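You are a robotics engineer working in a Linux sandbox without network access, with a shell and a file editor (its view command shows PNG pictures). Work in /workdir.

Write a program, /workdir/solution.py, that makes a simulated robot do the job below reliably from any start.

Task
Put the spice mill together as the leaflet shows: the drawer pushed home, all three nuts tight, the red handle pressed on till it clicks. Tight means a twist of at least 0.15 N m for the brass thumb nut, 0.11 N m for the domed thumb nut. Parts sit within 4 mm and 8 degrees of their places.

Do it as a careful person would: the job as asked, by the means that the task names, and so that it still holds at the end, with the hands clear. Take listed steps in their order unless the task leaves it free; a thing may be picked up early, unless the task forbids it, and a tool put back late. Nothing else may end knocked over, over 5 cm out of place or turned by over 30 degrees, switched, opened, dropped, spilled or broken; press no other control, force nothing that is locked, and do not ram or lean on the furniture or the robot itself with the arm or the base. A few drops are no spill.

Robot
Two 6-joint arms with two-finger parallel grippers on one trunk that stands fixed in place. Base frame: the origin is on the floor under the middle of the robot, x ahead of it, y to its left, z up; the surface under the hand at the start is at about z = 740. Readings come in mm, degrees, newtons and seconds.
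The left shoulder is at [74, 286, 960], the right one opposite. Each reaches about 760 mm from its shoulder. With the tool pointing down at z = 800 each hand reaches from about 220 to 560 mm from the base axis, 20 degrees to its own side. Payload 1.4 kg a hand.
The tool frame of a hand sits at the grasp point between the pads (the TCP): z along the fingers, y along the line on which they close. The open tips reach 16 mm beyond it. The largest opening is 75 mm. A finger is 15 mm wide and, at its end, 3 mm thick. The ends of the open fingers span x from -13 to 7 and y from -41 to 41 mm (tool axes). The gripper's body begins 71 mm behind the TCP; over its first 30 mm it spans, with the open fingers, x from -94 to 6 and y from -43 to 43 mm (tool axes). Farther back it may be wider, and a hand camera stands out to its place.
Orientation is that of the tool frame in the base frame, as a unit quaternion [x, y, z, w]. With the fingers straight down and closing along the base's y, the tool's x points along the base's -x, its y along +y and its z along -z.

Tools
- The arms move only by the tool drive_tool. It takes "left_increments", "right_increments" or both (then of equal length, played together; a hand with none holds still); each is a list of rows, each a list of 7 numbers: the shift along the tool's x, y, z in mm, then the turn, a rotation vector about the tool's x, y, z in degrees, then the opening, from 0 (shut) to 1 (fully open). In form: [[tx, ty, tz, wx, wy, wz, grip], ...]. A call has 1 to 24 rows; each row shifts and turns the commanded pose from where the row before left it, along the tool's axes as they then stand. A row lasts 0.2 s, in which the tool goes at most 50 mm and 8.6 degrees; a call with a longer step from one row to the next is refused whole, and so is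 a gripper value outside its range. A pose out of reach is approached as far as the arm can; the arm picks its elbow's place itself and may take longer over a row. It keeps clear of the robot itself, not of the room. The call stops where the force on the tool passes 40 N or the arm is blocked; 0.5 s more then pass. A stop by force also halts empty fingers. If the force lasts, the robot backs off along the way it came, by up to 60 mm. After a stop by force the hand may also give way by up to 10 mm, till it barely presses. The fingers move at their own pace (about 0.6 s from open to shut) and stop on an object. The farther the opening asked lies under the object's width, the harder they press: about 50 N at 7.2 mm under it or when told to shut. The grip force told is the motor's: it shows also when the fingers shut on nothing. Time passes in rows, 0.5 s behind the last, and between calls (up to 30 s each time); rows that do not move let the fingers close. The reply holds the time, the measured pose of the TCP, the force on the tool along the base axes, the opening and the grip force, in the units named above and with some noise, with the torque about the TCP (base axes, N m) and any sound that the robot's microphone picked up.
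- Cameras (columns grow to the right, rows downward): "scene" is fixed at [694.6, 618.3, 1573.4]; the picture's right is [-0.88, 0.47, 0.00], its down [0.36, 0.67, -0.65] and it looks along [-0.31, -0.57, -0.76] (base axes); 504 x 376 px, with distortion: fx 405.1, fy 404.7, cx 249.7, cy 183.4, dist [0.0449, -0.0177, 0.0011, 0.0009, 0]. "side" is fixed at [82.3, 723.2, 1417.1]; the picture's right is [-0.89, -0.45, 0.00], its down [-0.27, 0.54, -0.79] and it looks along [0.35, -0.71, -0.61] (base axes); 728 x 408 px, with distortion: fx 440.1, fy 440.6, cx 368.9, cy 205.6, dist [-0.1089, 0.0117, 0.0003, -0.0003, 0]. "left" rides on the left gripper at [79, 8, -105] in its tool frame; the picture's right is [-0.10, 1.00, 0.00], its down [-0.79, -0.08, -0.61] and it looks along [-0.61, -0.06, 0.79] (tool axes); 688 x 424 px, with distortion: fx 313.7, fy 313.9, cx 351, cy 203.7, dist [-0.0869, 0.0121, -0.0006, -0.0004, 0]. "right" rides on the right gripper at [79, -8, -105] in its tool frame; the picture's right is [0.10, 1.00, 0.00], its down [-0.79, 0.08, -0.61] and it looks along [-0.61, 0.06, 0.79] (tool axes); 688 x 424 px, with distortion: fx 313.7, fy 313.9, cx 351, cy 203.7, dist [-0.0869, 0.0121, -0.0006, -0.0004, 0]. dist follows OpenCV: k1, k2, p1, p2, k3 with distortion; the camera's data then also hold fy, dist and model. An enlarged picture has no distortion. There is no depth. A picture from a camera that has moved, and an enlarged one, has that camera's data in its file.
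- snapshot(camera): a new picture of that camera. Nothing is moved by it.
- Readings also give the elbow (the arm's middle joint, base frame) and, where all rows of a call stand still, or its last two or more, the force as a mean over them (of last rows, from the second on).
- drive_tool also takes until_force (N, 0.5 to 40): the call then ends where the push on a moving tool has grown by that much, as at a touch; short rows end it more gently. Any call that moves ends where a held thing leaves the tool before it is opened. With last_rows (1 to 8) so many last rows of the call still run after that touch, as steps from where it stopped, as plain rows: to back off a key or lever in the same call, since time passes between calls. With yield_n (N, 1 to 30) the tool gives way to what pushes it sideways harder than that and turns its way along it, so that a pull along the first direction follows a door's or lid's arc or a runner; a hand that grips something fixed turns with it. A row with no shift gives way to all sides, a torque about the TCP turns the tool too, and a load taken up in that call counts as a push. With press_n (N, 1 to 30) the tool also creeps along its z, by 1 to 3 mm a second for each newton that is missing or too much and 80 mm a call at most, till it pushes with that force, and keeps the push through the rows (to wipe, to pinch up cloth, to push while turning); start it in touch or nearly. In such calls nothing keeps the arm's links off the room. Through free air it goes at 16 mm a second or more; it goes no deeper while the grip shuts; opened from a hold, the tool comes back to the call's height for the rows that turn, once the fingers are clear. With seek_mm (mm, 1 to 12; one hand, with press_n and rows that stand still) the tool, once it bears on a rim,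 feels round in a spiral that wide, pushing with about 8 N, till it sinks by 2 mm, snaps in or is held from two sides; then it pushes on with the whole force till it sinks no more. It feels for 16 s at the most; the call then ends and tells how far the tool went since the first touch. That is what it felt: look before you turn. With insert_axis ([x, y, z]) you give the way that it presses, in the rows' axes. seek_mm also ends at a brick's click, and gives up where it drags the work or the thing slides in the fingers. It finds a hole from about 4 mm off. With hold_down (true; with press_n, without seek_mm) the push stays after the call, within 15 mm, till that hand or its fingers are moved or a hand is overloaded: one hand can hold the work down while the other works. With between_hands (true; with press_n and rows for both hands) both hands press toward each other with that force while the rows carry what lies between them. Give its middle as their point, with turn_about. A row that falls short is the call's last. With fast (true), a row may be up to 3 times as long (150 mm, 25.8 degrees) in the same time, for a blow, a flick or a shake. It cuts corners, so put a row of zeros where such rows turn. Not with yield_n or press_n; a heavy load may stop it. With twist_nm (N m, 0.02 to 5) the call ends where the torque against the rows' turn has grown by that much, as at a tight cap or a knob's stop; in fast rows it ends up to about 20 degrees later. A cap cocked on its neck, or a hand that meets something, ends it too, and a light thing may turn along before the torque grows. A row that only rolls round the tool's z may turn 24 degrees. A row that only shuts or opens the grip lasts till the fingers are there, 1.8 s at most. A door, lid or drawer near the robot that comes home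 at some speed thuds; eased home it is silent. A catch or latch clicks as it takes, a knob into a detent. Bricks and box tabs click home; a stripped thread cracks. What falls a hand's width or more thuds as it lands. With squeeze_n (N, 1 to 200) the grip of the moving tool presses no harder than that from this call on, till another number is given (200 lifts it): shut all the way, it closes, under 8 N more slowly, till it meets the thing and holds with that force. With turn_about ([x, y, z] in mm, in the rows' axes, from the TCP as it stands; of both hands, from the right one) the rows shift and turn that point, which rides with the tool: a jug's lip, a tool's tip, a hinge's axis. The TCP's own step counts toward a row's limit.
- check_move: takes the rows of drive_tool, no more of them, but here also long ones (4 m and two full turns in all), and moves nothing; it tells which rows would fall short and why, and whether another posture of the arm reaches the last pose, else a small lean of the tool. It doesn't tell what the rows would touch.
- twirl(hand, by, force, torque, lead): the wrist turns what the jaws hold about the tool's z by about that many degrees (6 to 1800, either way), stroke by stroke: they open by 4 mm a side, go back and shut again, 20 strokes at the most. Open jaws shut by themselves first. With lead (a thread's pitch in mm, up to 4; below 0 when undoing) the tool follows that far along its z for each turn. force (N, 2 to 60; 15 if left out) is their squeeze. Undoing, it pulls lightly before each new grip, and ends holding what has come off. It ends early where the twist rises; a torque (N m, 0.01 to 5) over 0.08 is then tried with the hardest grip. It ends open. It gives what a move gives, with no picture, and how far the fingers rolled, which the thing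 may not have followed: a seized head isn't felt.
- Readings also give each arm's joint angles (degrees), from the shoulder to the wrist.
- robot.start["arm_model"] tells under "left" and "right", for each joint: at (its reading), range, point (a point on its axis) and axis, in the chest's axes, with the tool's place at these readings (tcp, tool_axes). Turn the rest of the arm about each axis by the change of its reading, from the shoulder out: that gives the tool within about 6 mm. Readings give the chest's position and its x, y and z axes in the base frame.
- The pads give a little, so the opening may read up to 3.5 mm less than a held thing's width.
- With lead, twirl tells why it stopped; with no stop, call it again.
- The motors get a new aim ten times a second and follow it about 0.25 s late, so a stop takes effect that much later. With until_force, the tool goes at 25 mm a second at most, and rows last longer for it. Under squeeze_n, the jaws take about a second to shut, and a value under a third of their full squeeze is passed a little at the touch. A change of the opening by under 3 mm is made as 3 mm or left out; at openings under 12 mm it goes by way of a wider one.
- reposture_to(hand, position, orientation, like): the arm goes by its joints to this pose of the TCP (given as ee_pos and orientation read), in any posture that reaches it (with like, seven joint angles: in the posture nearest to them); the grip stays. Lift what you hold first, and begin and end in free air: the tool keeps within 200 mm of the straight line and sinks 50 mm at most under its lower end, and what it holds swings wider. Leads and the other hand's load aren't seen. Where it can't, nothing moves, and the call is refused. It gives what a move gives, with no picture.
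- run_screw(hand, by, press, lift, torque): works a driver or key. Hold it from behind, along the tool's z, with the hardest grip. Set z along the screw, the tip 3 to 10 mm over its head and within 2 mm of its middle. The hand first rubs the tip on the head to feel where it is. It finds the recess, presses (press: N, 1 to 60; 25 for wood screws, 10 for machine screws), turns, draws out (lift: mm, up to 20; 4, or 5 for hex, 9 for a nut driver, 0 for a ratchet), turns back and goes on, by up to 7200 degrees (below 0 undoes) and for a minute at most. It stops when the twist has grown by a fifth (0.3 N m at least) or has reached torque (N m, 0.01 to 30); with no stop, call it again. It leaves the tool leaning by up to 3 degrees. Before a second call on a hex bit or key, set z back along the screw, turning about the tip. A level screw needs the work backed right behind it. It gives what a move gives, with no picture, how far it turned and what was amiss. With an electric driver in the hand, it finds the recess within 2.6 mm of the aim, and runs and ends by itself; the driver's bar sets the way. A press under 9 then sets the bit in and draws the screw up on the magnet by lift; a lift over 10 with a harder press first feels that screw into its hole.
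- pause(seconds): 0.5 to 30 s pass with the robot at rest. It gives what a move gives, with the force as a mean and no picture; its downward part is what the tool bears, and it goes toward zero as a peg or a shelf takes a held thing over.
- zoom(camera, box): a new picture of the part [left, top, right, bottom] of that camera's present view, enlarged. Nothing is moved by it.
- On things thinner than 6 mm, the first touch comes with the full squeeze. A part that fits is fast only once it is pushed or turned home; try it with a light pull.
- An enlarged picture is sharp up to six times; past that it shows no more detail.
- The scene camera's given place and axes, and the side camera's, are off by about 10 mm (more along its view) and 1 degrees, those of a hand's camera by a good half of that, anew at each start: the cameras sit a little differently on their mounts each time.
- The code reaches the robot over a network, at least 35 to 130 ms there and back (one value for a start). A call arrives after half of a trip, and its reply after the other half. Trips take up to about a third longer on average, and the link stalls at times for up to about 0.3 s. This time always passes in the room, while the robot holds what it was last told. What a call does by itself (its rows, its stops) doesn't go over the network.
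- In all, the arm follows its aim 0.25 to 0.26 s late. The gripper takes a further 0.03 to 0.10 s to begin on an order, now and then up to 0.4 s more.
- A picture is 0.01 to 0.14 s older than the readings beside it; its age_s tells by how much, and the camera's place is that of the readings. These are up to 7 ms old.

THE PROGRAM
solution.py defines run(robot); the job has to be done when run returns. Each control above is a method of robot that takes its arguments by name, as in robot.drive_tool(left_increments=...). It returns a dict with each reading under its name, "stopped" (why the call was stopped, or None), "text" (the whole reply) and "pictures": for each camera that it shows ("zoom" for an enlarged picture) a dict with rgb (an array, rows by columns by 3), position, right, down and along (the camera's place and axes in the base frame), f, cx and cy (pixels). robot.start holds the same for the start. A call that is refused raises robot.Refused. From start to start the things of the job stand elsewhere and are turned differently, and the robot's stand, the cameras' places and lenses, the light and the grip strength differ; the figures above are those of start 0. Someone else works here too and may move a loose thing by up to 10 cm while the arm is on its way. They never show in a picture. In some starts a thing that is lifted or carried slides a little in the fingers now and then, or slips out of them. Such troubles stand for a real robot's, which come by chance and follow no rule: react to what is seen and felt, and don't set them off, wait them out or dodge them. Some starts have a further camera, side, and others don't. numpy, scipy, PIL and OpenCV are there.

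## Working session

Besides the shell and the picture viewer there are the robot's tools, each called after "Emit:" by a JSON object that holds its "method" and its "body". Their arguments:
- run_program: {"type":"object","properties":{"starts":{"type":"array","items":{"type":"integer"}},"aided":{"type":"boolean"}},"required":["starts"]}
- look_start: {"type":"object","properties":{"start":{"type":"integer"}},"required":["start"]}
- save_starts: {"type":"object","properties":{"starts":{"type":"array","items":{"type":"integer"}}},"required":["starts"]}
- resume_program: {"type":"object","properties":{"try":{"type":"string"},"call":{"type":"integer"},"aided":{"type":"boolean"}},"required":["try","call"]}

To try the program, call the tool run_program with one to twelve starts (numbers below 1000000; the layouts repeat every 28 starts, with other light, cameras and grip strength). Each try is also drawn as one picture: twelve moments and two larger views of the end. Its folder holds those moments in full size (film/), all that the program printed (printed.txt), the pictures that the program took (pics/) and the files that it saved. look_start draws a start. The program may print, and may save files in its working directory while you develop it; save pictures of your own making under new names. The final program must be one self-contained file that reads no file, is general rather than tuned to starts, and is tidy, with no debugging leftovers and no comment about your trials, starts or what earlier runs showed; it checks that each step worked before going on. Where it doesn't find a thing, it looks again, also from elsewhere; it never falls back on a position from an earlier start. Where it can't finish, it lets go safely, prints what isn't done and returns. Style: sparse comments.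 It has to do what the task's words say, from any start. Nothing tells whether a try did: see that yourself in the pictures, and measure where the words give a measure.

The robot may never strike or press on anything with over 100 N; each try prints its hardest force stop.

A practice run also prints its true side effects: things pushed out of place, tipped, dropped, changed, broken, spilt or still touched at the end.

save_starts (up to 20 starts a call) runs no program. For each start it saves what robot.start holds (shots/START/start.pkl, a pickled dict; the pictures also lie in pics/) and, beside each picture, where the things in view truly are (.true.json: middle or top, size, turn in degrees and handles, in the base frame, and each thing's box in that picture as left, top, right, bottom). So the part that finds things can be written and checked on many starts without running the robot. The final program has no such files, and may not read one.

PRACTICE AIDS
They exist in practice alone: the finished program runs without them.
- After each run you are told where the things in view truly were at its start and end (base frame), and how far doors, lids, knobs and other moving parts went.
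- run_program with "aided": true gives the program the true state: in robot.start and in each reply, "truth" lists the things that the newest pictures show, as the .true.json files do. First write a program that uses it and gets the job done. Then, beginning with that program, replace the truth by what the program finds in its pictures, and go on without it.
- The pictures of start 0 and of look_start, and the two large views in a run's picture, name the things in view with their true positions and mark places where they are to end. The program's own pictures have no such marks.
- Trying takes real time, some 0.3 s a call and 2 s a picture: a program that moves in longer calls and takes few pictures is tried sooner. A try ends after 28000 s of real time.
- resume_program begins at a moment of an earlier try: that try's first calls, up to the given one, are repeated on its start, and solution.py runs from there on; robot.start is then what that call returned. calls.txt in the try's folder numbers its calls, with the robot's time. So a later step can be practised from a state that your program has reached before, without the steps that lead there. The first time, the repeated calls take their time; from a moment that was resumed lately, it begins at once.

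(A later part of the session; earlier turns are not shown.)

```bash
cd /workdir; cat src/d_shapes.py src/e_bench.py
```

```text
# ---------------------------------------------------------------- the gripper and the parts

FINGER = np.array([(-70, -90, 2.5, 24), (-50.1, -61.4, 2.5, 23.86), (-30, -46.9, 2.2, 15.61), (-10.4, -28.5, 0.58, 7.64), (16, -6.4, 0, 2.84)])
HOUSINGS = np.array([((-94, -45, -120), (7, 45, -59)), ((-80, -36, -150), (-8, 36, -120)), ((-134, -90, -230), (46, 90, -140)),
                     ((66, -25, -131), (103, 25, -93)), ((-14, -15, -135), (70, 15, -105))], float)
HALF_HOUSINGS = np.ptp(HOUSINGS, axis=1)[..., None] / 2
AROUND = range(0, 360, 15)
LEANS = (-20, -10, 0, 10, 18, 26, 34, 42, 46, 49)
SIDEWAYS = (-90, -60, -50, 50, 60, 75, 90)
UNDER = (-105, -75, 55, 105, 120, 128, 135)


def finger_pair(width):
    rings = np.array([[(6, inner, z), (6, outer, z), (3 + back / 2, outer, z), (back, inner + 2, z), (back, inner, z)]
                      for z, back, inner, outer in FINGER]) + (0, width / 2, 0)
    return solid(rings), solid(rings[:, ::-1] * (1, -1, 1))


def gripper(width):
    return Shape(*finger_pair(width), block((-94, 7), (-45, 45), (-100, -59)))


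def gripper_distance(P, shut, opened):
    """Least distance of points (columns, in the tool frame) from the hand, with the fingers anywhere between two widths."""
    x, y, z = P
    back, outer = np.interp(z, FINGER[:, 0], FINGER[:, 1]), np.interp(z, FINGER[:, 0], FINGER[:, 3])
    finger = np.max([z - 16, -80 - z, x - 6, 0.77 * (back - x), shut / 2 - abs(y), 0.93 * (abs(y) - opened / 2 - outer)], axis=0)
    return min(finger.min(initial=25), (np.abs(P - HOUSINGS.mean(1)[..., None]) - HALF_HOUSINGS).max(1).min(initial=25))


@functools.lru_cache(8)
def gripper_corners(width):
    tips = [(x, side * (width / 2 + y), z) for z, back, inner, outer in FINGER[[0, 4]] for x in (back, 6) for y in (0, outer) for side in (1, -1)]
    return np.array(tips + [corner for box in HOUSINGS for corner in itertools.product(*box.T)])


def surface_points(piece, spacing=4.0):
    points, faces = piece
    a, b, c = points[faces.T]
    size = np.cumsum(np.linalg.norm(np.cross(b - a, c - a), axis=1) / 2 + 1e-9)
    chosen = np.searchsorted(size, np.arange(0, size[-1], spacing ** 2))
    shares = np.random.default_rng(0).dirichlet((0.6, 0.6, 0.6), len(chosen))
    return np.einsum('nk,nkj->nj', shares, points[faces[chosen]])


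def disc_profile(inner, outer, height, inside, outside):
    """A ring with chamfers of the given sizes."""
    lower = [(inner, inside), (inner + inside, 0), (outer - outside, 0), (outer, outside)]
    return lower + [(r, height - z) for r, z in lower[::-1]]


def peg(radius, low, high, T):
    return lathe([(0, low), (radius, low), (radius, high - 0.8), (radius - 0.8, high), (0, high)], T, 14)


def rim(radius, height, T=np.eye(4)):
    """The edge of a hole in a flat top."""
    return lathe([(radius, height), (radius + 0.01, height), (radius, height + 0.02)], T)


Grip = collections.namedtuple('Grip', 'pose width lean')


def grips(point, width, floor, beyond=5.0, yaws=AROUND, leans=LEANS):
    """Tool poses that pinch a part at a point, with the tips past it but above the floor."""
    found = []
    for yaw, lean in itertools.product(yaws, leans):
        room = (point[2] - floor - 6.2 * abs(np.sin(np.radians(lean)))) / np.cos(np.radians(min(abs(lean), 85)))
        found.append(Grip(pointing(point, yaw, lean) @ shift(z=np.clip(room, 1.5, beyond) - 16), width, lean))
    return found


def round_grips(height, width, floor, beyond, length):
    """Grips across a round part from all sides, and from end to end, for when it lies."""
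    ends = [Grip(shift(z=length / 2) @ turn(z=yaw) @ turn(x=side * 90) @ shift(z=min(beyond, width / 5) - 16), length, side * 270)
            for yaw in range(0, 360, 6) for side in (1, -1)]
    return grips((0, 0, height), width, floor, beyond, leans=LEANS + SIDEWAYS + UNDER + (-120,)) + ends


def head_grips(width, length):
    """Grips across a round part that stands on its head."""
    return [Grip(shift(z=length) @ turn(y=180) @ pose, width, lean - 180)
            for pose, _, lean in grips((0, 0, 8), width, 1.8, 5, leans=(0, 18, 34, 42, 46, 50, 55))]


# Colours as the logarithms of green, of red over green and of blue over green.
WALNUT, PINE, STEEL, IRON = (4.1, 0.34, -0.29), (4.55, 0.25, -0.36), (4.5, 0.08, -0.1), (3.75, 0.01, -0.02)
BRASS, WHITE, RED, GREEN, CREAM = (4.45, 0.28, -1.04), (4.95, 0.05, -0.09), (3.9, 0.95, -0.11), (4.6, -0.12, -0.19), (5.1, 0.08, -0.12)


class Part:
    """A thing of the job. Its origin is at the foot of its axis; once it is on the mill, seat is its pose there."""

    def __init__(self, name, pieces, colour, weight=0.0, grips=(), spin=True, flips=False, polished=False):
        self.name, self.shape, self.colour, self.weight = name, Shape(*pieces), colour, weight
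        self.grips, self.spin, self.flips, self.polished = grips, spin, flips, polished
        self.cloud = surface_points(self.shape.at(np.eye(4)))
        self.box = np.array([self.shape.points.min(0), self.shape.points.max(0)])
        self.height, self.radius = self.box[1, 2], np.linalg.norm(self.shape.points[:, :2], axis=1).max()
        self.pose = self.seat = self.last = None

    @property
    def middle(self):
        return apply(self.pose, self.box.mean(0))

    @property
    def mesh(self):
        return self.shape.at(self.pose)

    def reversed(self, T):
        """A pose, turned end for end."""
        return T @ shift(z=self.height) @ turn(x=180)

    def corners(self, T):
        return apply(T, list(itertools.product(*self.box.T)))


STUDS = (shift(-54, 54), shift(54, -54))
CRANK = shift(z=147) @ turn(z=-90)
DROOPING = CRANK @ shift(11) @ turn(y=3) @ shift(-11)
PIN = shift(88)
HANDLE = PIN @ shift(z=5)
DRAWER = shift(-62.2, 0, 12)


def make_parts():
    turns = (np.eye(4), turn(z=180))
    body = [block((-64, 72), (-72, 72), (0, 12), 2), block((-70.2, 70.2), (-70.2, 70.2), (66, 76), 6.5),
            block((-62.2, 62), (47.4, 61.8), (12, 66)), block((-62.2, 62), (-61.8, -47.4), (12, 66)),
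            block((50, 61.9), (-47.4, 47.4), (12, 66)), block((-62.1, -50), (-47.4, 47.4), (50.4, 66)),
            rim(20.5, 76), *(peg(2.85, 76, 100.2, T) for T in STUDS)]
    drawer = [block((-7.7, 0), (-52.8, 52.8), (0, 41.3), 1),
              block((0, 100.2), (-46.1, 46.1), (0, 2, 33.4, 35, 36, 36, 35, 33.4, 4.4), 3, (1, 0, 0, 0.4, 1.8, 3.5, 4.9, 5.3, 5.3)),
              lathe([(0, 0), (4.7, 0), (4.7, 6.3), (8.8, 9.2), (8.8, 18.7), (7.3, 20.2), (0, 20.2)], shift(-7.7, 0, 21.2) @ turn(y=-90), 16)]
    hopper = [lathe([(25.5, 0), (31.05, 0), (31.05, 13), (29.2, 13), (41.9, 35.8), (38.8, 35.8), (25.5, 13)], sides=36),
              lathe([(4.2, 34.5), (10.1, 34.5), (10.1, 49.3), (9.4, 50), (5.7, 50), (4.2, 48.5)], sides=20),
              *(block((9, 41), (-4, 4), (34.4, 38.2), T=T) for T in turns), *(block((28, 88), (-12.05, 12.05), (0, 3.5), 6.3, T=T) for T in turns),
              *(rim(3.55, 3.5, T @ shift(76.4)) for T in turns)]
    crank = [lathe([(4.1, 0), (11.03, 0), (11.03, 15.1), (10.33, 15.8), (5.05, 15.8), (4.1, 14.85)]), block((8, 95.8), (-6.7, 6.7), (0, 5), 1),
             peg(2.92, 5, 22.6, PIN)]
    ring = [(14.7, 0), (19, 0), (20, 1), (20, 16), (24.5, 16), (24.5, 27), (23.5, 28), (18.95, 28), (14.7, 15.8)]
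    spindle = [(0, 0), (3, 0), (3, 10), (13.5, 10), (8, 29.3), (3.93, 29.3), (3.93, 109.7), (2.85, 110.4), (2.85, 122.8), (2.05, 123.6), (0, 123.6)]
    nut = [(3.3, 0), (7.7, 0), (7.7, 7.3), (11.25, 7.3), (11.25, 19.3), (11, 20), (4.16, 20), (3.3, 19.15)]
    wheel = [(4.47, 0), (16.7, 0), (16.7, 8.55), (16.58, 9), (5.28, 9), (4.47, 8.2)]
    dome = [(3.2, 0.8), (4.05, 0), (10.4, 0), (10.9, 0.5), (10.9, 13.7), (10.65, 13.9), (10, 16.7), (8.05, 19.7), (4.8, 22), (0, 23), (0, 10), (3.2, 10)]
    handle = [(3, 1.5), (4.5, 0), (8.9, 0), (12.92, 10), (13, 18), (11.96, 26), (7.85, 31.2), (4, 32.6), (0, 33), (0, 19), (3, 19)]
    walls = [g for y in (43.5, -43.5) for g in grips((45, y, 30), 5.3, 0, 10, (0, 180))]
    walls += grips((-1.2, -20, 33), 13, 0, 8, (90,)) + grips((-1.2, 20, 33), 13, 0, 8, (270,))
    ledges = [g for y in (45.3, -45.3) for g in grips((0, y, 72), 51.5, 0, 6, (0, 180))]
    washer = [lathe(disc_profile(3.55, 10.5, 3, 0.6, 0.5))]
    flat = [Grip(pointing((0, 0, 1), yaw, lean) @ shift(-min(lean / 3, 4), 0, -16), 21, lean) for yaw in AROUND for lean in (1, 12, 24)]
    parts = [Part('body', body, WALNUT, 0, ledges, spin=False),
             Part('spindle', [lathe(spindle, sides=16)], STEEL, 1.05, grips((0, 0, 98), 7.9, 0, 12) + grips((0, 0, 80), 7.9, 0, 3, leans=SIDEWAYS + UNDER)),
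             Part('crank', crank, IRON, 0.8, grips((0, 0, 12), 22, 6, 6), spin=False),
             *(Part(which + ' washer', washer, STEEL, 0.07, grips((0, 0, 2), 21, -2.5, 3) + flat, flips=True) for which in ('first', 'second')),
             Part('hopper', hopper, IRON, 3, grips((0, 0, 46), 20.2, 39.5, 7), spin=False),
             Part('drawer', drawer, PINE, 1, walls, spin=False),
             Part('wheel', [lathe(wheel, sides=36)], BRASS, 0.6, round_grips(6, 33.6, 1.8, 4.2, 9), flips=True),
             *(Part(which + ' brass nut', [lathe(nut)], BRASS, 0.5, round_grips(14, 22.8, 6, 6, 20) + head_grips(22.8, 20))
               for which in ('first', 'second')),
             Part('handle', [lathe(handle, sides=24)], RED, 0.15, round_grips(16, 26, 2, 7, 33)),
             Part('ring burr', [lathe(ring, sides=36)], STEEL, 1.5, round_grips(23.5, 49, 17.5, 6, 28) + head_grips(49, 28)),
             Part('domed nut', [lathe(dome)], STEEL, 0.5, round_grips(9, 22, 2.5, 5.5, 23), polished=True),
             Part('spacer', [lathe(disc_profile(4.42, 8.02, 12, 0.82, 0.5))], WHITE, 0.02, round_grips(7.5, 16, 2, 4, 12), flips=True)]
    parts[0].cloud = parts[0].cloud[np.hypot(*parts[0].cloud.T[:2]) > 20.4]
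    return {part.name: part for part in parts}


# ---------------------------------------------------------------- the bench and the ways across it

Option = collections.namedtuple('Option', 'cost hand grip tool pose')
HOVER = 42.0
REGRASP = 5.0
NOTHING = np.zeros((0, 3))


def holders(green, cream):
    """Meshes of the pegs, the cup and the rests that are fixed to the boards."""
    pegs = [lathe([(0, 0), (7, 0), (7, 8), (2.2, 8), (2.2, 14), (0, 14)], cream @ shift(-110, y), 14) for y in (-20, 40)]
    cup = lathe([(0, 0), (21, 0), (21, 29), (15.5, 29), (15.5, 2), (0, 2)], cream @ shift(100, -105))
    rests = [block((7, 43), (y - 4.5, y + 4.5), (0, 9), T=green) for y in (72.5, 20.5)]
    return [*pegs, cup, block((77, 123), (-128, -82), (0, 5), 4, T=cream), *rests]


def lying(part, spot, yaw):
    """Pose of a round part on its side, with its top towards yaw."""
    return standing(spot + UP * part.radius, yaw) @ turn(y=90) @ shift(z=-part.height / 2)


def cheapest(takes, puts):
    """The cheapest pair of a way to take a part and a way to put it that share their grip."""
    return min(((takes[key].cost + puts[key].cost, takes[key], puts[key]) for key in takes if key in puts),
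               key=lambda pair: pair[0], default=(np.inf, None, None))


class Bench:
    """Knows where everything stands and where there is room for the hands."""

    def __init__(self, robot):
        self.hands = [Hand(robot, name) for name in ('left', 'right')]
        self.hands[0].other, self.hands[1].other = self.hands[::-1]
        self.parts = make_parts()
        self.body = self.parts['body']
        self.body.seat = np.eye(4)
        self.boards, self.holders, self.fixed = [], [], NOTHING
        self.reserved = self.blocked = self.clutter = NOTHING
        self.shunned, self.tours, self.troubles = [], 0, (Trouble, robot.Refused)

    def set_boards(self, green, cream):
        """Takes the poses of the boards' tops. The leaflet leans behind them and the table ends before them."""
        self.boards, self.holders = [green, cream], holders(green, cream)
        self.centre = (green[:3, 3] + cream[:3, 3]) / 2 * (1, 1, 0) + TABLE * UP
        side = np.linspace(-150, 150, 61)
        edge = np.array([p for s in side for e in (-150, 150) for p in ((s, e, 0), (e, s, 0))])
        leaflet = [self.centre + (168 + 0.56 * z, y, z) for z in range(0, 270, 9) for y in range(-216, 217, 9)]
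        self.fixed = np.vstack([*(apply(T, edge) for T in self.boards), *map(surface_points, self.holders), leaflet])

    def homes(self, part):
        """Where a part lies if it is in its holder."""
        green, cream = self.boards
        return {'spindle': [cream @ shift(100, -105, 2)], 'crank': [green @ shift(25, 90.5, 9) @ turn(z=-90)],
                'washer': [cream @ shift(-110, y, 8) for y in (-20, 40)]}.get(part.name.split()[-1], [])

    def floor(self, P):
        on_board = sum((np.maximum(np.abs((P - T[:3, 3]) @ T[:3, :2]) - 130, 0) ** 2) @ (1, 1) < 400 for T in self.boards)
        return TABLE + 10 * np.minimum(on_board, 1)

    def placed(self, *but):
        """The parts whose place is known and that no hand holds."""
        return [p for p in self.parts.values() if p.pose is not None and p not in but and all(h.part is not p for h in self.hands)]

    def strays(self):
        """The round parts that lie about loose."""
        return [part for part in self.placed() if part.spin and part.seat is None and all(
            norm((home - part.pose)[:2, 3]) > 8 for home in self.homes(part))]

    def mill(self):
        return [part for part in self.parts.values() if part.seat is not None]

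    def set_mill(self, pose):
        for part in self.mill():
            part.pose = pose @ part.seat

    def lose(self, part, last):
        part.last = last
        for gone in self.mill() if part is self.body else [part]:
            gone.pose = None

    def safe_height(self):
        """Above this the hands are clear of the parts whose place is not known."""
        tops = [part.height + (0 if part.seat is None else part.seat[2, 3]) for part in self.parts.values() if part.pose is None]
        return TABLE + 40 + max(tops, default=-np.inf)

    def cloud(self, *but):
        return np.vstack([self.fixed, self.clutter, self.blocked, *(apply(part.pose, part.cloud) for part in self.placed(*but))])

    def gap(self, tool, cloud, shut, opened):
        """Room between the gripper and its surroundings. The finger tips may come close to the table."""
        corners, back = apply(tool, gripper_corners(opened)), inv(moved(tool, 3 * UP))
        x, y, z = P = back[:3, :3] @ cloud.T + back[:3, 3:]
        P = P.compress((np.abs(x + 15) < 140) & (np.abs(y) < np.where(z > -115, 70, 110)) & (np.abs(z + 105) < 145), axis=1)
        above = corners[:, 2] - self.floor(corners)
        above[8:16] *= 6 if above[8:16].min() > 0 else 1
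        return min(above.min(), gripper_distance(P, shut, opened))

    def travel(self, hand, goal):
        """Moves a hand by the lowest way that is free."""
        start, end, hand.trim = hand.goal, hand.reach(goal), np.zeros(6)
        cloud, widths = self.cloud(), sorted((hand.width, hand.width if hand.part else hand.grip * 75))
        tree = cKDTree(cloud)

        def room(a):
            tool = hand.pose_at(a)
            gap = min(self.gap(tool, cloud, *widths), hand.kin.clearance(a))
            if hand.part:
                P = apply(tool @ hand.load, hand.part.cloud[::len(hand.part.cloud) // 300 + 1])
                gap = min(gap, (P[:, 2] - self.floor(P)).min(), tree.query(P, distance_upper_bound=30)[0].min() - 2)
            return tool[:3, 3], gap

        ends = [room(start), room(end)]
        best = (-np.inf, None)
        lowest = max(self.safe_height(), 830 * (norm(ends[0][0] - ends[1][0]) > 120))
        for height in (lowest, *(height for height in (830, 860, 895, 930, 970, 1015, 1060) if height > lowest)):
            path = [start, hand.ascent(start, height)[-1], hand.ascent(end, height)[-1], end]
            spare = 0.0
            for here, free in map(room, hand.steps(path, 14)):
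                spare = min(spare, free - min(15, *(0.6 * gap - 1 + 0.08 * norm(here - at) for at, gap in ends)))
                if spare < best[0]:
                    break
            best = max(best, (spare, path), key=lambda way: way[0])
            if spare >= 0:
                break
        note('tight way', best[0], np.array([g for _, g in ends]), ' < '.join(f.name for f in _tb.extract_stack()[-2:-5:-1])) if best[0] < -2 else 0
        if best[0] < -12:
            raise Trouble('there is no free way for the %s hand' % hand.name)
        hand.swing(best[1][1:])
        hand.regain()

    def park(self, hand):
        rest = pointing((250, -hand.kin.sign * 440, 990), -hand.kin.sign * 20)
        if norm(hand.pose[:3, 3] - rest[:3, 3]) > 40:
            self.travel(hand, rest)

    def use(self, hand):
        self.park(hand.other)

    def options(self, part, poses, away=HOVER * UP, leans=None, tip=0.0, grips=None):
        """For each hand and kind of grip, the best way to hold a part at one of the poses and to move it away.
        With tip, a part held from the side may stand that far askew."""
        reachable, found = [], {}
        for pose, (number, grip) in itertools.product(poses, enumerate(grips or part.grips)):
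            if leans is not None and grip.lean not in leans:
                continue
            if tip and abs(grip.lean) > 45:
                heel = pose @ turn(z=heading(grip.pose[:3, 1]) - 90)
                pose = moved(heel @ turn(y=np.sign(grip.lean) * tip) @ inv(heel) @ pose, UP * part.radius * np.sin(np.radians(tip)))
            tool = pose @ grip.pose
            if abs(tool[2, 1]) > 0.32 or tool[2, 2] > 0.05:
                continue
            for hand in self.hands:
                slack = hand.slack(moved(tool, away))
                if slack > 2 and (slack := min(slack, hand.slack(tool))) > 2:
                    cost = 5 / slack + (angle(tool[:3, 2], -UP) / 45) ** 2 + 20 * tool[2, 1] ** 2 + abs(hand.angles(tool)[5]) / 300
                    cost += sum(1.5 for T in self.shunned if norm((T - tool)[:3, 3]) < 80 and norm(rotvec(inv(T) @ tool)) < 20)
                    reachable.append(((hand.name, grip.lean if part.spin else number), Option(cost, hand, grip, tool, pose)))
        cloud = self.cloud(part)
        cloud = cloud[np.linalg.norm(cloud - poses[0][:3, 3], axis=1) < 330]
        for key, option in sorted(reachable, key=lambda item: item[1].cost):
            if key in found and found[key].cost < option.cost + 0.25:
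                continue
            width = option.grip.width
            gap = gripper_distance(apply(inv(option.grip.pose), part.cloud).T, width + 12, width + 12) + 3
            for share in (0, 0.25, 0.55, 1):
                if gap > 2.5:
                    gap = min(gap, self.gap(moved(option.tool, away * share), cloud, width, width + 12))
            cost = option.cost + 12 / max(gap, 1) ** 1.5
            if gap > 2.5 and (key not in found or cost < found[key].cost):
                found[key] = option._replace(cost=cost)
        return found

    def spots(self, part, things):
        """Free, level places for a part, in reach of the hands and apart from each other."""
        grid = self.centre + [(x, y, 0) for x in range(-160, 101, 15) for y in range(-450, 451, 15)]
        grid[:, 2] = self.floor(grid)
        size = np.ptp(part.box, axis=0)[:2].max() / 2
        level = np.all([self.floor(grid + (min(size, 35) + 12) * direction(a)) == grid[:, 2] for a in range(0, 360, 30)], axis=0)
        room = things.query(grid[:, :2])[0] - size
        reach = np.array([np.linalg.norm((grid - hand.kin.base)[:, :2], axis=1) for hand in self.hands])
        cost = np.maximum(reach - ((470,), (420,)), 0).T @ (0.1, 0.4) + np.maximum(260 - reach, 0).sum(0) - np.minimum(room, 75)
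        found = []
        for k in np.argsort(cost):
            if level[k] and room[k] > (22 if part.spin else 0) and all(norm(grid[k] - spot) > 85 for spot in found):
                found.append(grid[k])
        return found[:6 if part.spin else 4]

    def rests(self, part, avoid):
        """Places and attitudes in which a part can be left: for each, the ways to put it there and to take it again."""
        things = np.vstack([self.cloud(part), *avoid])
        things = cKDTree(things[things[:, 2] > TABLE + 11, :2])
        found, upright = [], max(pose[2, 2] for pose in self.attitudes(part)) > 0.7
        if part.name == 'spindle':
            return [(self.options(part, self.homes(part)),) * 2]
        for spot in self.spots(part, things):
            for yaw in (0,) if part.spin else range(0, 360, 30):
                pose = standing(spot, yaw) @ frame(-part.box.mean(0) * (1, 1, 0))
                if things.query(apply(pose, part.cloud)[:, :2])[0].min() > 9:
                    takes = self.options(part, [pose])
                    tipped = {} if upright else self.options(part, [pose], leans=SIDEWAYS, tip=16)
                    found.append(({**{key: o._replace(cost=o.cost + 1.5) for key, o in tipped.items()}, **takes}, takes))
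            poses = [] if upright or not part.spin else [lying(part, spot, yaw) for yaw in range(0, 360, 45)]
            for pose in poses + [part.reversed(standing(spot))] * (bool(poses) and int(part.pose[2, 2] < -0.7)):
                found.append((self.options(part, [pose]),) * 2)
        return found

    def attitudes(self, part):
        """The part's pose, in each of the forms that look alike."""
        pose = part.pose
        if part.spin and abs(pose[2, 2]) < 0.7:
            pose = pose @ turn(z=heading(-pose[2, :3]))
        return [pose, part.reversed(pose)] if part.flips else [pose]

    def ease(self, part):
        return min((option.cost for option in self.options(part, self.attitudes(part)).values()), default=np.inf)

    def route(self, part, goals):
        """The first move on the best way to one of the goals: how to take the part, how to put it, and whether that is all."""
        here = self.options(part, self.attitudes(part))
        cost, take, put = cheapest(here, goals or {})
        best = (cost, take, put, True)
        if here and cost > REGRASP + 2:
            rests = self.rests(part, [self.reserved] if goals is None else [])
            onward = [cheapest(takes, goals)[0] if goals is not None else cheapest(takes, takes)[0] / 4 for _, takes in rests]
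            for _ in range(2 * (goals is not None)):
                onward = [min(rest, *(cheapest(takes, puts)[0] + REGRASP + more for (puts, _), more in zip(rests, onward)))
                          for (_, takes), rest in zip(rests, onward)]
            for (puts, _), rest in zip(rests, onward):
                cost, take, put = cheapest(here, puts)
                best = min(best, (cost + REGRASP + rest, take, put, False), key=lambda way: way[0])
        return best[1:] if best[0] < np.inf else (None, None, False)
```

```bash
cd /workdir; cat src/f_sight.py src/g_handle.py
```

```text
# ---------------------------------------------------------------- looking

SURVEY = ((250, -560, 930, -25, 0), (410, -540, 925, -75, 0), (430, -420, 925, 45, 0), (250, -340, 925, 10, -8), (380, -300, 945, 0, 15),
          (430, -230, 925, -65, 0), (330, -260, 905, 105, 0), (420, -110, 925, 75, 0), (250, -130, 930, 25, 0), (330, -30, 935, -20, 0))
FINGER_ENDS = ((0, -48, -25), (0, 48, -25), (0, -40, 16), (0, 40, 16))


class Lookout(Finder):
    """Keeps the poses of the parts up to date."""

    def tour(self, hand, raised=0):
        """Takes a hand's camera over its half of the table, picture by picture."""
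        self.use(hand)
        side, cloud = hand.kin.sign, self.cloud()
        for x, y, z, yaw, lean in SURVEY:
            y = y if side > 0 else -y - 50 * (y < -400) - 50 * (y < -500)
            angles = hand.reach(pointing((x, y, z), side * yaw, lean))
            for angles in hand.ascent(angles, 1050):
                tool = hand.pose_at(angles)
                if tool[2, 3] > max(z + raised - 1, self.safe_height()) and self.gap(tool, cloud, 0, 75) > 20:
                    self.travel(hand, tool)
                    yield hand.look()
                    break

    def survey(self):
        """Looks over the table, calibrates the arms on the pictures and finds everything in them."""
        views, mounted = [], []
        for hand in self.hands[::-1]:
            hand.fingers(75)
            for count, view in enumerate(self.tour(hand)):
                views.append(view)
                if count > 2 and hand not in mounted and find_mount(hand, hand.look(apply(hand.pose, FINGER_ENDS))):
                    mounted.append(hand)
        if len(mounted) < 2:
            raise Trouble('a hand camera does not show its fingers')
        calibrate(self.hands, [view.hand.locate(view) for view in views])
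        dump(self, 'calibrated')
        for part, candidates in self.find_all(views).items():
            self.confirm(part, candidates)
        for part in self.parts.values():
            if part.pose is None:
                self.search(part)

    def vantages(self, points, distance, *but):
        """Free hands and their poses for a clear view of some points, the best first and each from another side."""
        point, points = points.mean(0), points[::len(points) // 60 + 1]
        cloud, meshes, lowest, found = self.cloud(), self.near(point, *but), self.safe_height(), []
        for hand, yaw, lean, far in itertools.product(self.hands, range(0, 360, 30), (0, 18, 34), (1, 1.3, 1.7, 2.2)):
            tool = pointing(point, yaw, lean)
            tool = moved(tool, point - apply(tool @ hand.camera, unit((0, -0.3, 1)) * distance * far))
            if hand.part is None and tool[2, 3] > lowest and hand.slack(tool) > 4:
                shows = 1 - hidden((tool @ hand.camera)[:3, 3], points, meshes).mean() if meshes else 1
                found.append((far + lean / 100 + norm(tool[:3, 3] - hand.pose[:3, 3]) / 1000 - 1.5 * np.log(shows + 0.01), yaw, hand, tool))
        taken = []
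        for _, yaw, hand, tool in sorted(found, key=score):
            if all(abs(wrap(yaw - other)) > 45 for other in taken) and self.gap(tool, cloud, 0, 75) > 15:
                taken.append(yaw)
                yield hand, tool

    def views_of(self, points, count, distance, *but, pad=None):
        """Pictures of some points from several sides, enlarged round them if a margin is given."""
        views = []
        for hand, tool in list(itertools.islice(self.vantages(points, distance, *but), count)):
            self.use(hand)
            self.travel(hand, tool)
            views.append(hand.look(points, pad) if pad else hand.look())
        if not views:
            raise Trouble('a place is out of the cameras\' sight')
        return views

    def examine(self, part, views, reach):
        """How well enlarged pictures show a loose part at or near its pose, and its pose in them."""
        found = [self.either_way(part, views, self.adjust(part, views, part.pose, 5))]
        if found[0][0] < 0.5:
            found.append(self.identify(part, views, part.middle, reach))
        seen, pose = max(found, key=score)
        note('examine', part.name, np.array([f[0] for f in found]), apply(pose, part.box.mean(0)), apply(pose, part.box.mean(0)) - part.middle, pose[2, 2])
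        DEBUG(views[-1], [(part.shape, pose)], 'examine %s %.2f' % (part.name, seen))
        return seen, pose

    def confirm(self, part, candidates):
        """Takes a close look at the likely places of a part until one is certain. Tells whether the part was found."""
        found = [(0.24, None)]
        for seen, part.pose in candidates[:4]:
            if seen > SURE:
                found.append((seen, part.pose))
            elif not self.overlaps(part, part.pose):
                views = self.views_of(apply(part.pose, part.cloud), 2, 170 + part.radius, part, pad=18)
                found.append(self.examine(part, views, 10))
            if found[-1][0] > 0.38:
                break
        part.pose = max(found, key=score)[1]
        if part is self.body and part.pose is not None:
            self.set_mill(level(part.pose, TABLE))
        return part.pose is not None

    def search(self, part):
        """Looks for a part round the place where it was last seen, and then all over the table. Tells whether it was found."""
        if part.last is not None:
            views = self.views_of(np.array([np.r_[part.last[:2], TABLE + 20] + 60 * direction(a) for a in AROUND]), 4, 290)
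            part.last = None
            if self.confirm(part, self.candidates(part, views, Chart(views))):
                return True
        self.tours += 1
        views = [view for hand in self.hands if hand.part is None for view in self.tour(hand, self.tours % 2 * 24)]
        return self.confirm(part, self.candidates(part, views, Chart(views)))

    def find(self, part):
        if part.pose is None and not self.search(part):
            raise Trouble('the %s is nowhere to be seen' % part.name)

    def inspect(self, hand, part):
        """Looks at a loose part from where the hand is and corrects its pose."""
        seen, pose = self.examine(part, [hand.look(part.corners(part.pose), 16)], 12)
        if seen < 0.27:
            self.lose(part, part.middle)
            raise Trouble('the %s is not where it was' % part.name)
        part.pose = pose

    def sight_mill(self, view, spread=4.0, but=None):
        """Corrects the mill's pose from a picture."""
        mill, found = [part for part in self.mill() if part is not but], []
        self.set_mill(level(self.body.pose @ shift(z=75), TABLE))
        for size in (spread, 10.0):
            found.append(refit([part.mesh for part in mill], [view], self.body.pose @ shift(z=75), (size, size, 0.8, 0.3, 0.3, size * 0.7),
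                               self.near(self.body.middle, *mill), 3 * (size > 2)))
            if found[0][0] > 0.45:
                break
        seen, motion = max(found, key=score)
        note('mill', np.array([f[0] for f in found]), (motion @ self.body.pose)[:3, 3] - self.body.pose[:3, 3], rotvec(motion))
        DEBUG(view, [(Shape(*[p.mesh for p in mill]), motion)], 'mill %.2f' % seen) if seen < 0.45 else 0
        if seen < 0.3:
            self.lose(self.body, self.body.middle)
            raise Trouble('the mill is not where it was')
        self.set_mill(motion @ self.body.pose)

    def sight_load(self, hand, view, spread=1.0):
        """Corrects the held part's pose in the fingers from a picture."""
        part, found = hand.part, []
        for size in (spread, 3.5):
            found.append(refit([part.shape.at(view.tool @ hand.load)], [view], view.tool @ shift(z=11),
                               (1.5 * size, 0.4, 1.5 * size, 0.8, 3 * size, 0.8 if part.spin else 2),
                               self.near(view.tool[:3, 3], part), 3 * (size > 0.6)))
            if found[0][0] > 0.5:
                break
        seen, motion = max(found, key=score)
        note('load', part.name, np.array([f[0] for f in found]), (lambda c: (c[:3, 3], rotvec(c)))(inv(view.tool @ shift(z=11)) @ motion @ view.tool @ shift(z=11)))
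        if seen > 0.25:
            hand.load = inv(view.tool) @ motion @ view.tool @ hand.load

    def sight_on_mill(self, part, views, seat, spread):
        """How well a part shows near a place on the mill, and its pose there."""
        pose = self.body.pose @ seat
        seen, motion = refit([part.shape.at(pose)], views, self.body.pose @ frame(seat[:3, 3]), spread, self.near(pose[:3, 3], part))
        note('on mill', part.name, seen, (inv(self.body.pose) @ motion @ pose)[:3, 3], rotvec(motion))
        DEBUG(views[-1], [(part.shape, motion @ pose)], 'on mill %s %.2f' % (part.name, seen))
        return seen, inv(self.body.pose) @ motion @ pose

    def measure(self, part, seat, way, hand=None):
        """Looks how far a part stands off its seat on the way by which it goes there. Infinite if it is not on that way."""
        spread, seen, found = (*(0.7 + 2.3 * np.abs(unit(way))), 1.5, 1.5, 2), 0, seat
        if hand:
            view = hand.look(part.corners(self.body.pose @ seat), 30)
            self.sight_mill(view, but=part)
            seen, found = self.sight_on_mill(part, [view], seat, spread)
        if seen < 0.4 or norm((found - seat)[:3, 3]) > 2.2:
            views = self.views_of(apply(self.body.pose @ seat, part.cloud), 2, 180 + part.radius / 2, part, pad=40)
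            self.sight_mill(views[-1], but=part)
            seats = [frame(share * way) @ seat for share in np.linspace(0, 1, int(norm(way) / 9) + 2)]
            seen, found = max((self.sight_on_mill(part, views, guess, spread) for guess in seats), key=score)
        return (found - seat)[:3, 3] @ unit(way) if seen > 0.25 else np.inf

    def sight_crank(self, views, yaws, spread=4.0):
        """Finds which way the crank points and how far it droops. Tells whether it shows near one of the yaws."""
        crank, handle = self.parts['crank'], self.parts['handle']
        self.sight_mill(views[-1], but=crank)
        found, others = [], self.near(crank.middle, crank, handle)
        for yaw in yaws:
            pose = self.body.pose @ turn(z=yaw) @ crank.seat
            seen, motion = refit([crank.shape.at(pose)], views, pose @ shift(z=5), (0.5, 0.5, 0.7, 1, 2.5, spread), others, 2)
            found.append((seen - abs(yaw) / 2000, inv(self.body.pose) @ motion @ pose))
        seen, seat = max(found, key=score)
        note('crank', seen, heading(seat[:3, 0]), seat[:3, 3], 'droop', np.degrees(-seat[2, 0]), len(found))
        DEBUG(views[-1], [(crank.shape, self.body.pose @ seat)], 'crank %.2f' % seen)
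        if seen < (0.45 if len(views) == 1 else 0.33):
            return False
        if handle.seat is not None:
            handle.seat = seat @ inv(crank.seat) @ handle.seat
        crank.seat = seat
        self.set_mill(self.body.pose)
        return True

    def view_crank(self, hand=None):
        """Checks the crank from where a hand is. Without a hand it looks from good places, if need be all round the spindle."""
        crank = self.parts['crank']
        points = apply(crank.pose, crank.cloud)
        if hand:
            self.sight_crank([hand.look(points, 50)], (0,), 2)
        elif not self.sight_crank(self.views_of(points, 1, 200, crank, pad=60), (0, -10, 10)):
            circle = apply(self.body.pose, [90 * direction(a) + 150 * UP for a in AROUND])
            if not self.sight_crank(self.views_of(circle, 2, 260, crank, pad=25), range(-180, 180, 10)):
                raise Trouble('the crank does not show on the mill')


# ---------------------------------------------------------------- taking and putting parts

def spun(pose, like):
    """The pose, turned about its own z to come closest to another."""
    R = pose[:3, :3].T @ like[:3, :3]
    return pose @ turn(z=np.degrees(np.arctan2(R[1, 0] - R[0, 1], R[0, 0] + R[1, 1])))


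class Handler(Lookout):
    """Moves parts about."""

    def pick(self, part, option, lift):
        """Takes a part. Tells whether it did: it does not if the part is not quite where it was thought to be."""
        hand, grip = option.hand, option.grip
        self.use(hand)
        part.pose, hand.grip = option.pose, min(grip.width + 12, 75) / 75
        self.travel(hand, moved(option.tool, HOVER * UP))
        if part is self.body:
            self.sight_mill(hand.look(part.corners(part.pose)))
        else:
            self.inspect(hand, part)
        tool = (spun(part.pose, option.pose) if part.spin else part.pose) @ grip.pose
        if norm(tool[:3, 3] - option.tool[:3, 3]) > 7 or norm(rotvec(inv(tool) @ option.tool)) > 8:
            return False
        hand.line(moved(tool, 14 * UP))
        hand.line(tool, 5)
        hand.settle(tool, swing=2.5, tries=2)
        if not hand.pinch(grip.width):
            note('missed', hand.width, (inv(tool) @ hand.pose)[:3, 3])
            self.let_go(hand, grip.width + 12)
            self.lose(part, part.middle)
            raise Trouble('the fingers missed the %s' % part.name)
        note('pick', part.name, hand.name, grip.lean, 'off', (inv(tool) @ hand.pose)[:3, 3], 'width', hand.width)
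        hand.part, hand.held, hand.taken = part, hand.width, option._replace(tool=tool, pose=tool @ inv(grip.pose))
        hand.load = frame((inv(hand.pose) @ tool)[:3, 3] * (1, 0, 1)) @ inv(grip.pose)
        if lift:
            hand.bear(-part.weight, part.middle)
            hand.line(moved(hand.pose, lift * UP), 10)
        return True

    def keep(self, hand):
        """Makes sure that the hand still has its part."""
        if hand.width < hand.held - 3:
            raise Trouble('the %s slipped out of the fingers' % hand.part.name)

    def let_go(self, hand, width, rise=HOVER):
        hand.bears, hand.borne, hand.trim = 0.0, 0.0, np.zeros(6)
        hand.drive([hand.kin.inverse(hand.reading)], False)
        hand.fingers(width)
        hand.part = None
        hand.rise(rise)

    def put_down(self, option):
        hand = option.hand
        part = hand.part
        self.travel(hand, moved(option.tool, HOVER * UP))
        self.keep(hand)
        self.sight_load(hand, hand.look(part.corners(hand.pose @ hand.load)))
        pose = spun(option.pose, hand.pose @ hand.load) if part.spin else option.pose
        tool = pose @ inv(hand.load)
        if hand.slack(tool) < 0 or self.gap(tool, NOTHING, hand.width, hand.width + 12) < 0:
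            pose = option.tool @ hand.load
            tool = moved(option.tool, UP * max((self.rested(part, pose) - pose)[2, 3], 0))
        hand.line(moved(tool, 8 * UP), 12)
        hand.bear(0.3 - part.weight)
        hand.line(moved(tool, -2 * UP), 3)
        pose = hand.pose @ hand.load
        note('put down', part.name, hand.name, option.grip.lean, (hand.pose - tool)[:3, 3], hand.force)
        self.let_go(hand, hand.width + 12)
        if pose[2, 2] > 0.7:
            pose = spun(standing(pose[:3, 3]), pose)
        part.pose = option.pose if option is hand.taken else self.rested(part, pose)

    def fetch(self, part, goals, lift=HOVER):
        """Gets a part into a hand, by way of other grips where needed, and returns the goal that this grip can reach.
        Without goals, it puts the part out of the way."""
        for _ in range(8):
            take, put, last = self.route(part, goals)
            if take is None:
                neighbours = [other for other in self.strays() if goals and 0 < norm(other.middle - part.middle) < 140 and self.ease(other) < np.inf]
                if not neighbours:
                    raise Trouble('no grip can move the %s' % part.name)
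                self.fetch(min(neighbours, key=lambda other: norm(other.middle - part.middle)), None)
                continue
            note('route', part.name, take.hand.name, take.grip.lean, take.cost, put.cost, last, put.pose[:3, 3], put.pose[2, 2])
            if self.pick(part, take, lift):
                if last:
                    return put
                self.put_down(put)
                lift = HOVER
                if goals is None:
                    return None
        raise Trouble('the %s could not be got hold of' % part.name)

    def line_up(self, hand, seat, like, offset, first=False):
        """Looks at the held part and the mill and returns the tool pose that holds the part off its seat by the offset."""
        self.keep(hand)
        held = hand.part.corners(hand.pose @ hand.load)
        view = hand.look(np.r_[held, held - unit(self.body.pose[:3, :3] @ offset) * (35 if first else 20)], 22 if first else 10)
        self.sight_load(hand, view, 1.0 if first else 0.5)
        self.sight_mill(view, 3.0 if first else 1.0)
        DEBUG(view, [(hand.part.shape, view.tool @ hand.load), (Shape(*[p.mesh for p in self.mill()]), np.eye(4))], 'line up ' + hand.part.name)
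        return self.aim_at(hand, seat, like, offset)

    def aim_at(self, hand, seat, like, offset):
        pose = self.body.pose @ frame(offset) @ seat
        return (spun(pose, like @ hand.load) if hand.part.spin else pose) @ inv(hand.load)

    def off_seat(self, hand, seat):
        """Where the held part is, as seen from its seat, in the mill's axes."""
        return (inv(self.body.pose) @ hand.pose @ hand.load)[:3, 3] - seat[:3, 3]

    def approach(self, hand, seat, like, entry):
        """Brings the held part to rest just above the place where it meets the mill."""
        tool = self.line_up(hand, seat, like, (entry + 3.5) * UP, True)
        hand.line(tool, 6)
        for _ in range(3):
            hand.settle(tool, 0.5)
            tool = self.line_up(hand, seat, like, (entry + 3.5) * UP)
            note('above', self.off_seat(hand, seat))
            if norm(self.off_seat(hand, seat)[:2]) < 0.7:
                break

    def sink(self, hand, seat, like, height):
        """Lowers the held part along the mill's axis to a height above its seat, feeling round if it catches."""
        weight = hand.part.weight
        for radius in (2.5, 5.0, None):
            hand.bear(-weight)
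            hand.line(self.aim_at(hand, seat, like, (height - 2) * UP), 3)
            top = self.off_seat(hand, seat)[2]
            note('sink', height, self.off_seat(hand, seat))
            if top < height + 1.8 or radius is None:
                return top < height + 1.8
            hand.bear(1.5 - weight)
            circle = [radius * min(k / 8, 1, (22 - k) / 3) * direction(45 * k) + UP * top for k in range(1, 23)]
            hand.drive([hand.reach(self.aim_at(hand, seat, like, offset)) for offset in circle])
            note('wiggle', radius, self.off_seat(hand, seat), hand.force)
            if self.off_seat(hand, seat)[2] < height + 1.8:
                return True

    def recover(self):
        """Gets the hands free and clear after a trouble, and finds what has gone missing."""
        self.blocked = NOTHING
        for hand in self.hands:
            hand.press(-hand.part.weight if hand.part else 0)
            if hand.part and hand.width < hand.held - 3:
                self.lose(hand.part, hand.pose[:3, 3])
                hand.part = None
            if hand.squeezes and hand.part in (None, self.body):
                self.let_go(hand, hand.width + 12, 70)
            elif hand.pose[2, 3] < 965:
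                hand.rise(70)
        if self.boards:
            self.find(self.body)
            for hand in self.hands:
                if hand.part:
                    self.use(hand)
                    self.put_down(hand.taken)
            for part in self.parts.values():
                if part.pose is None and part.last is not None:
                    self.search(part)
```

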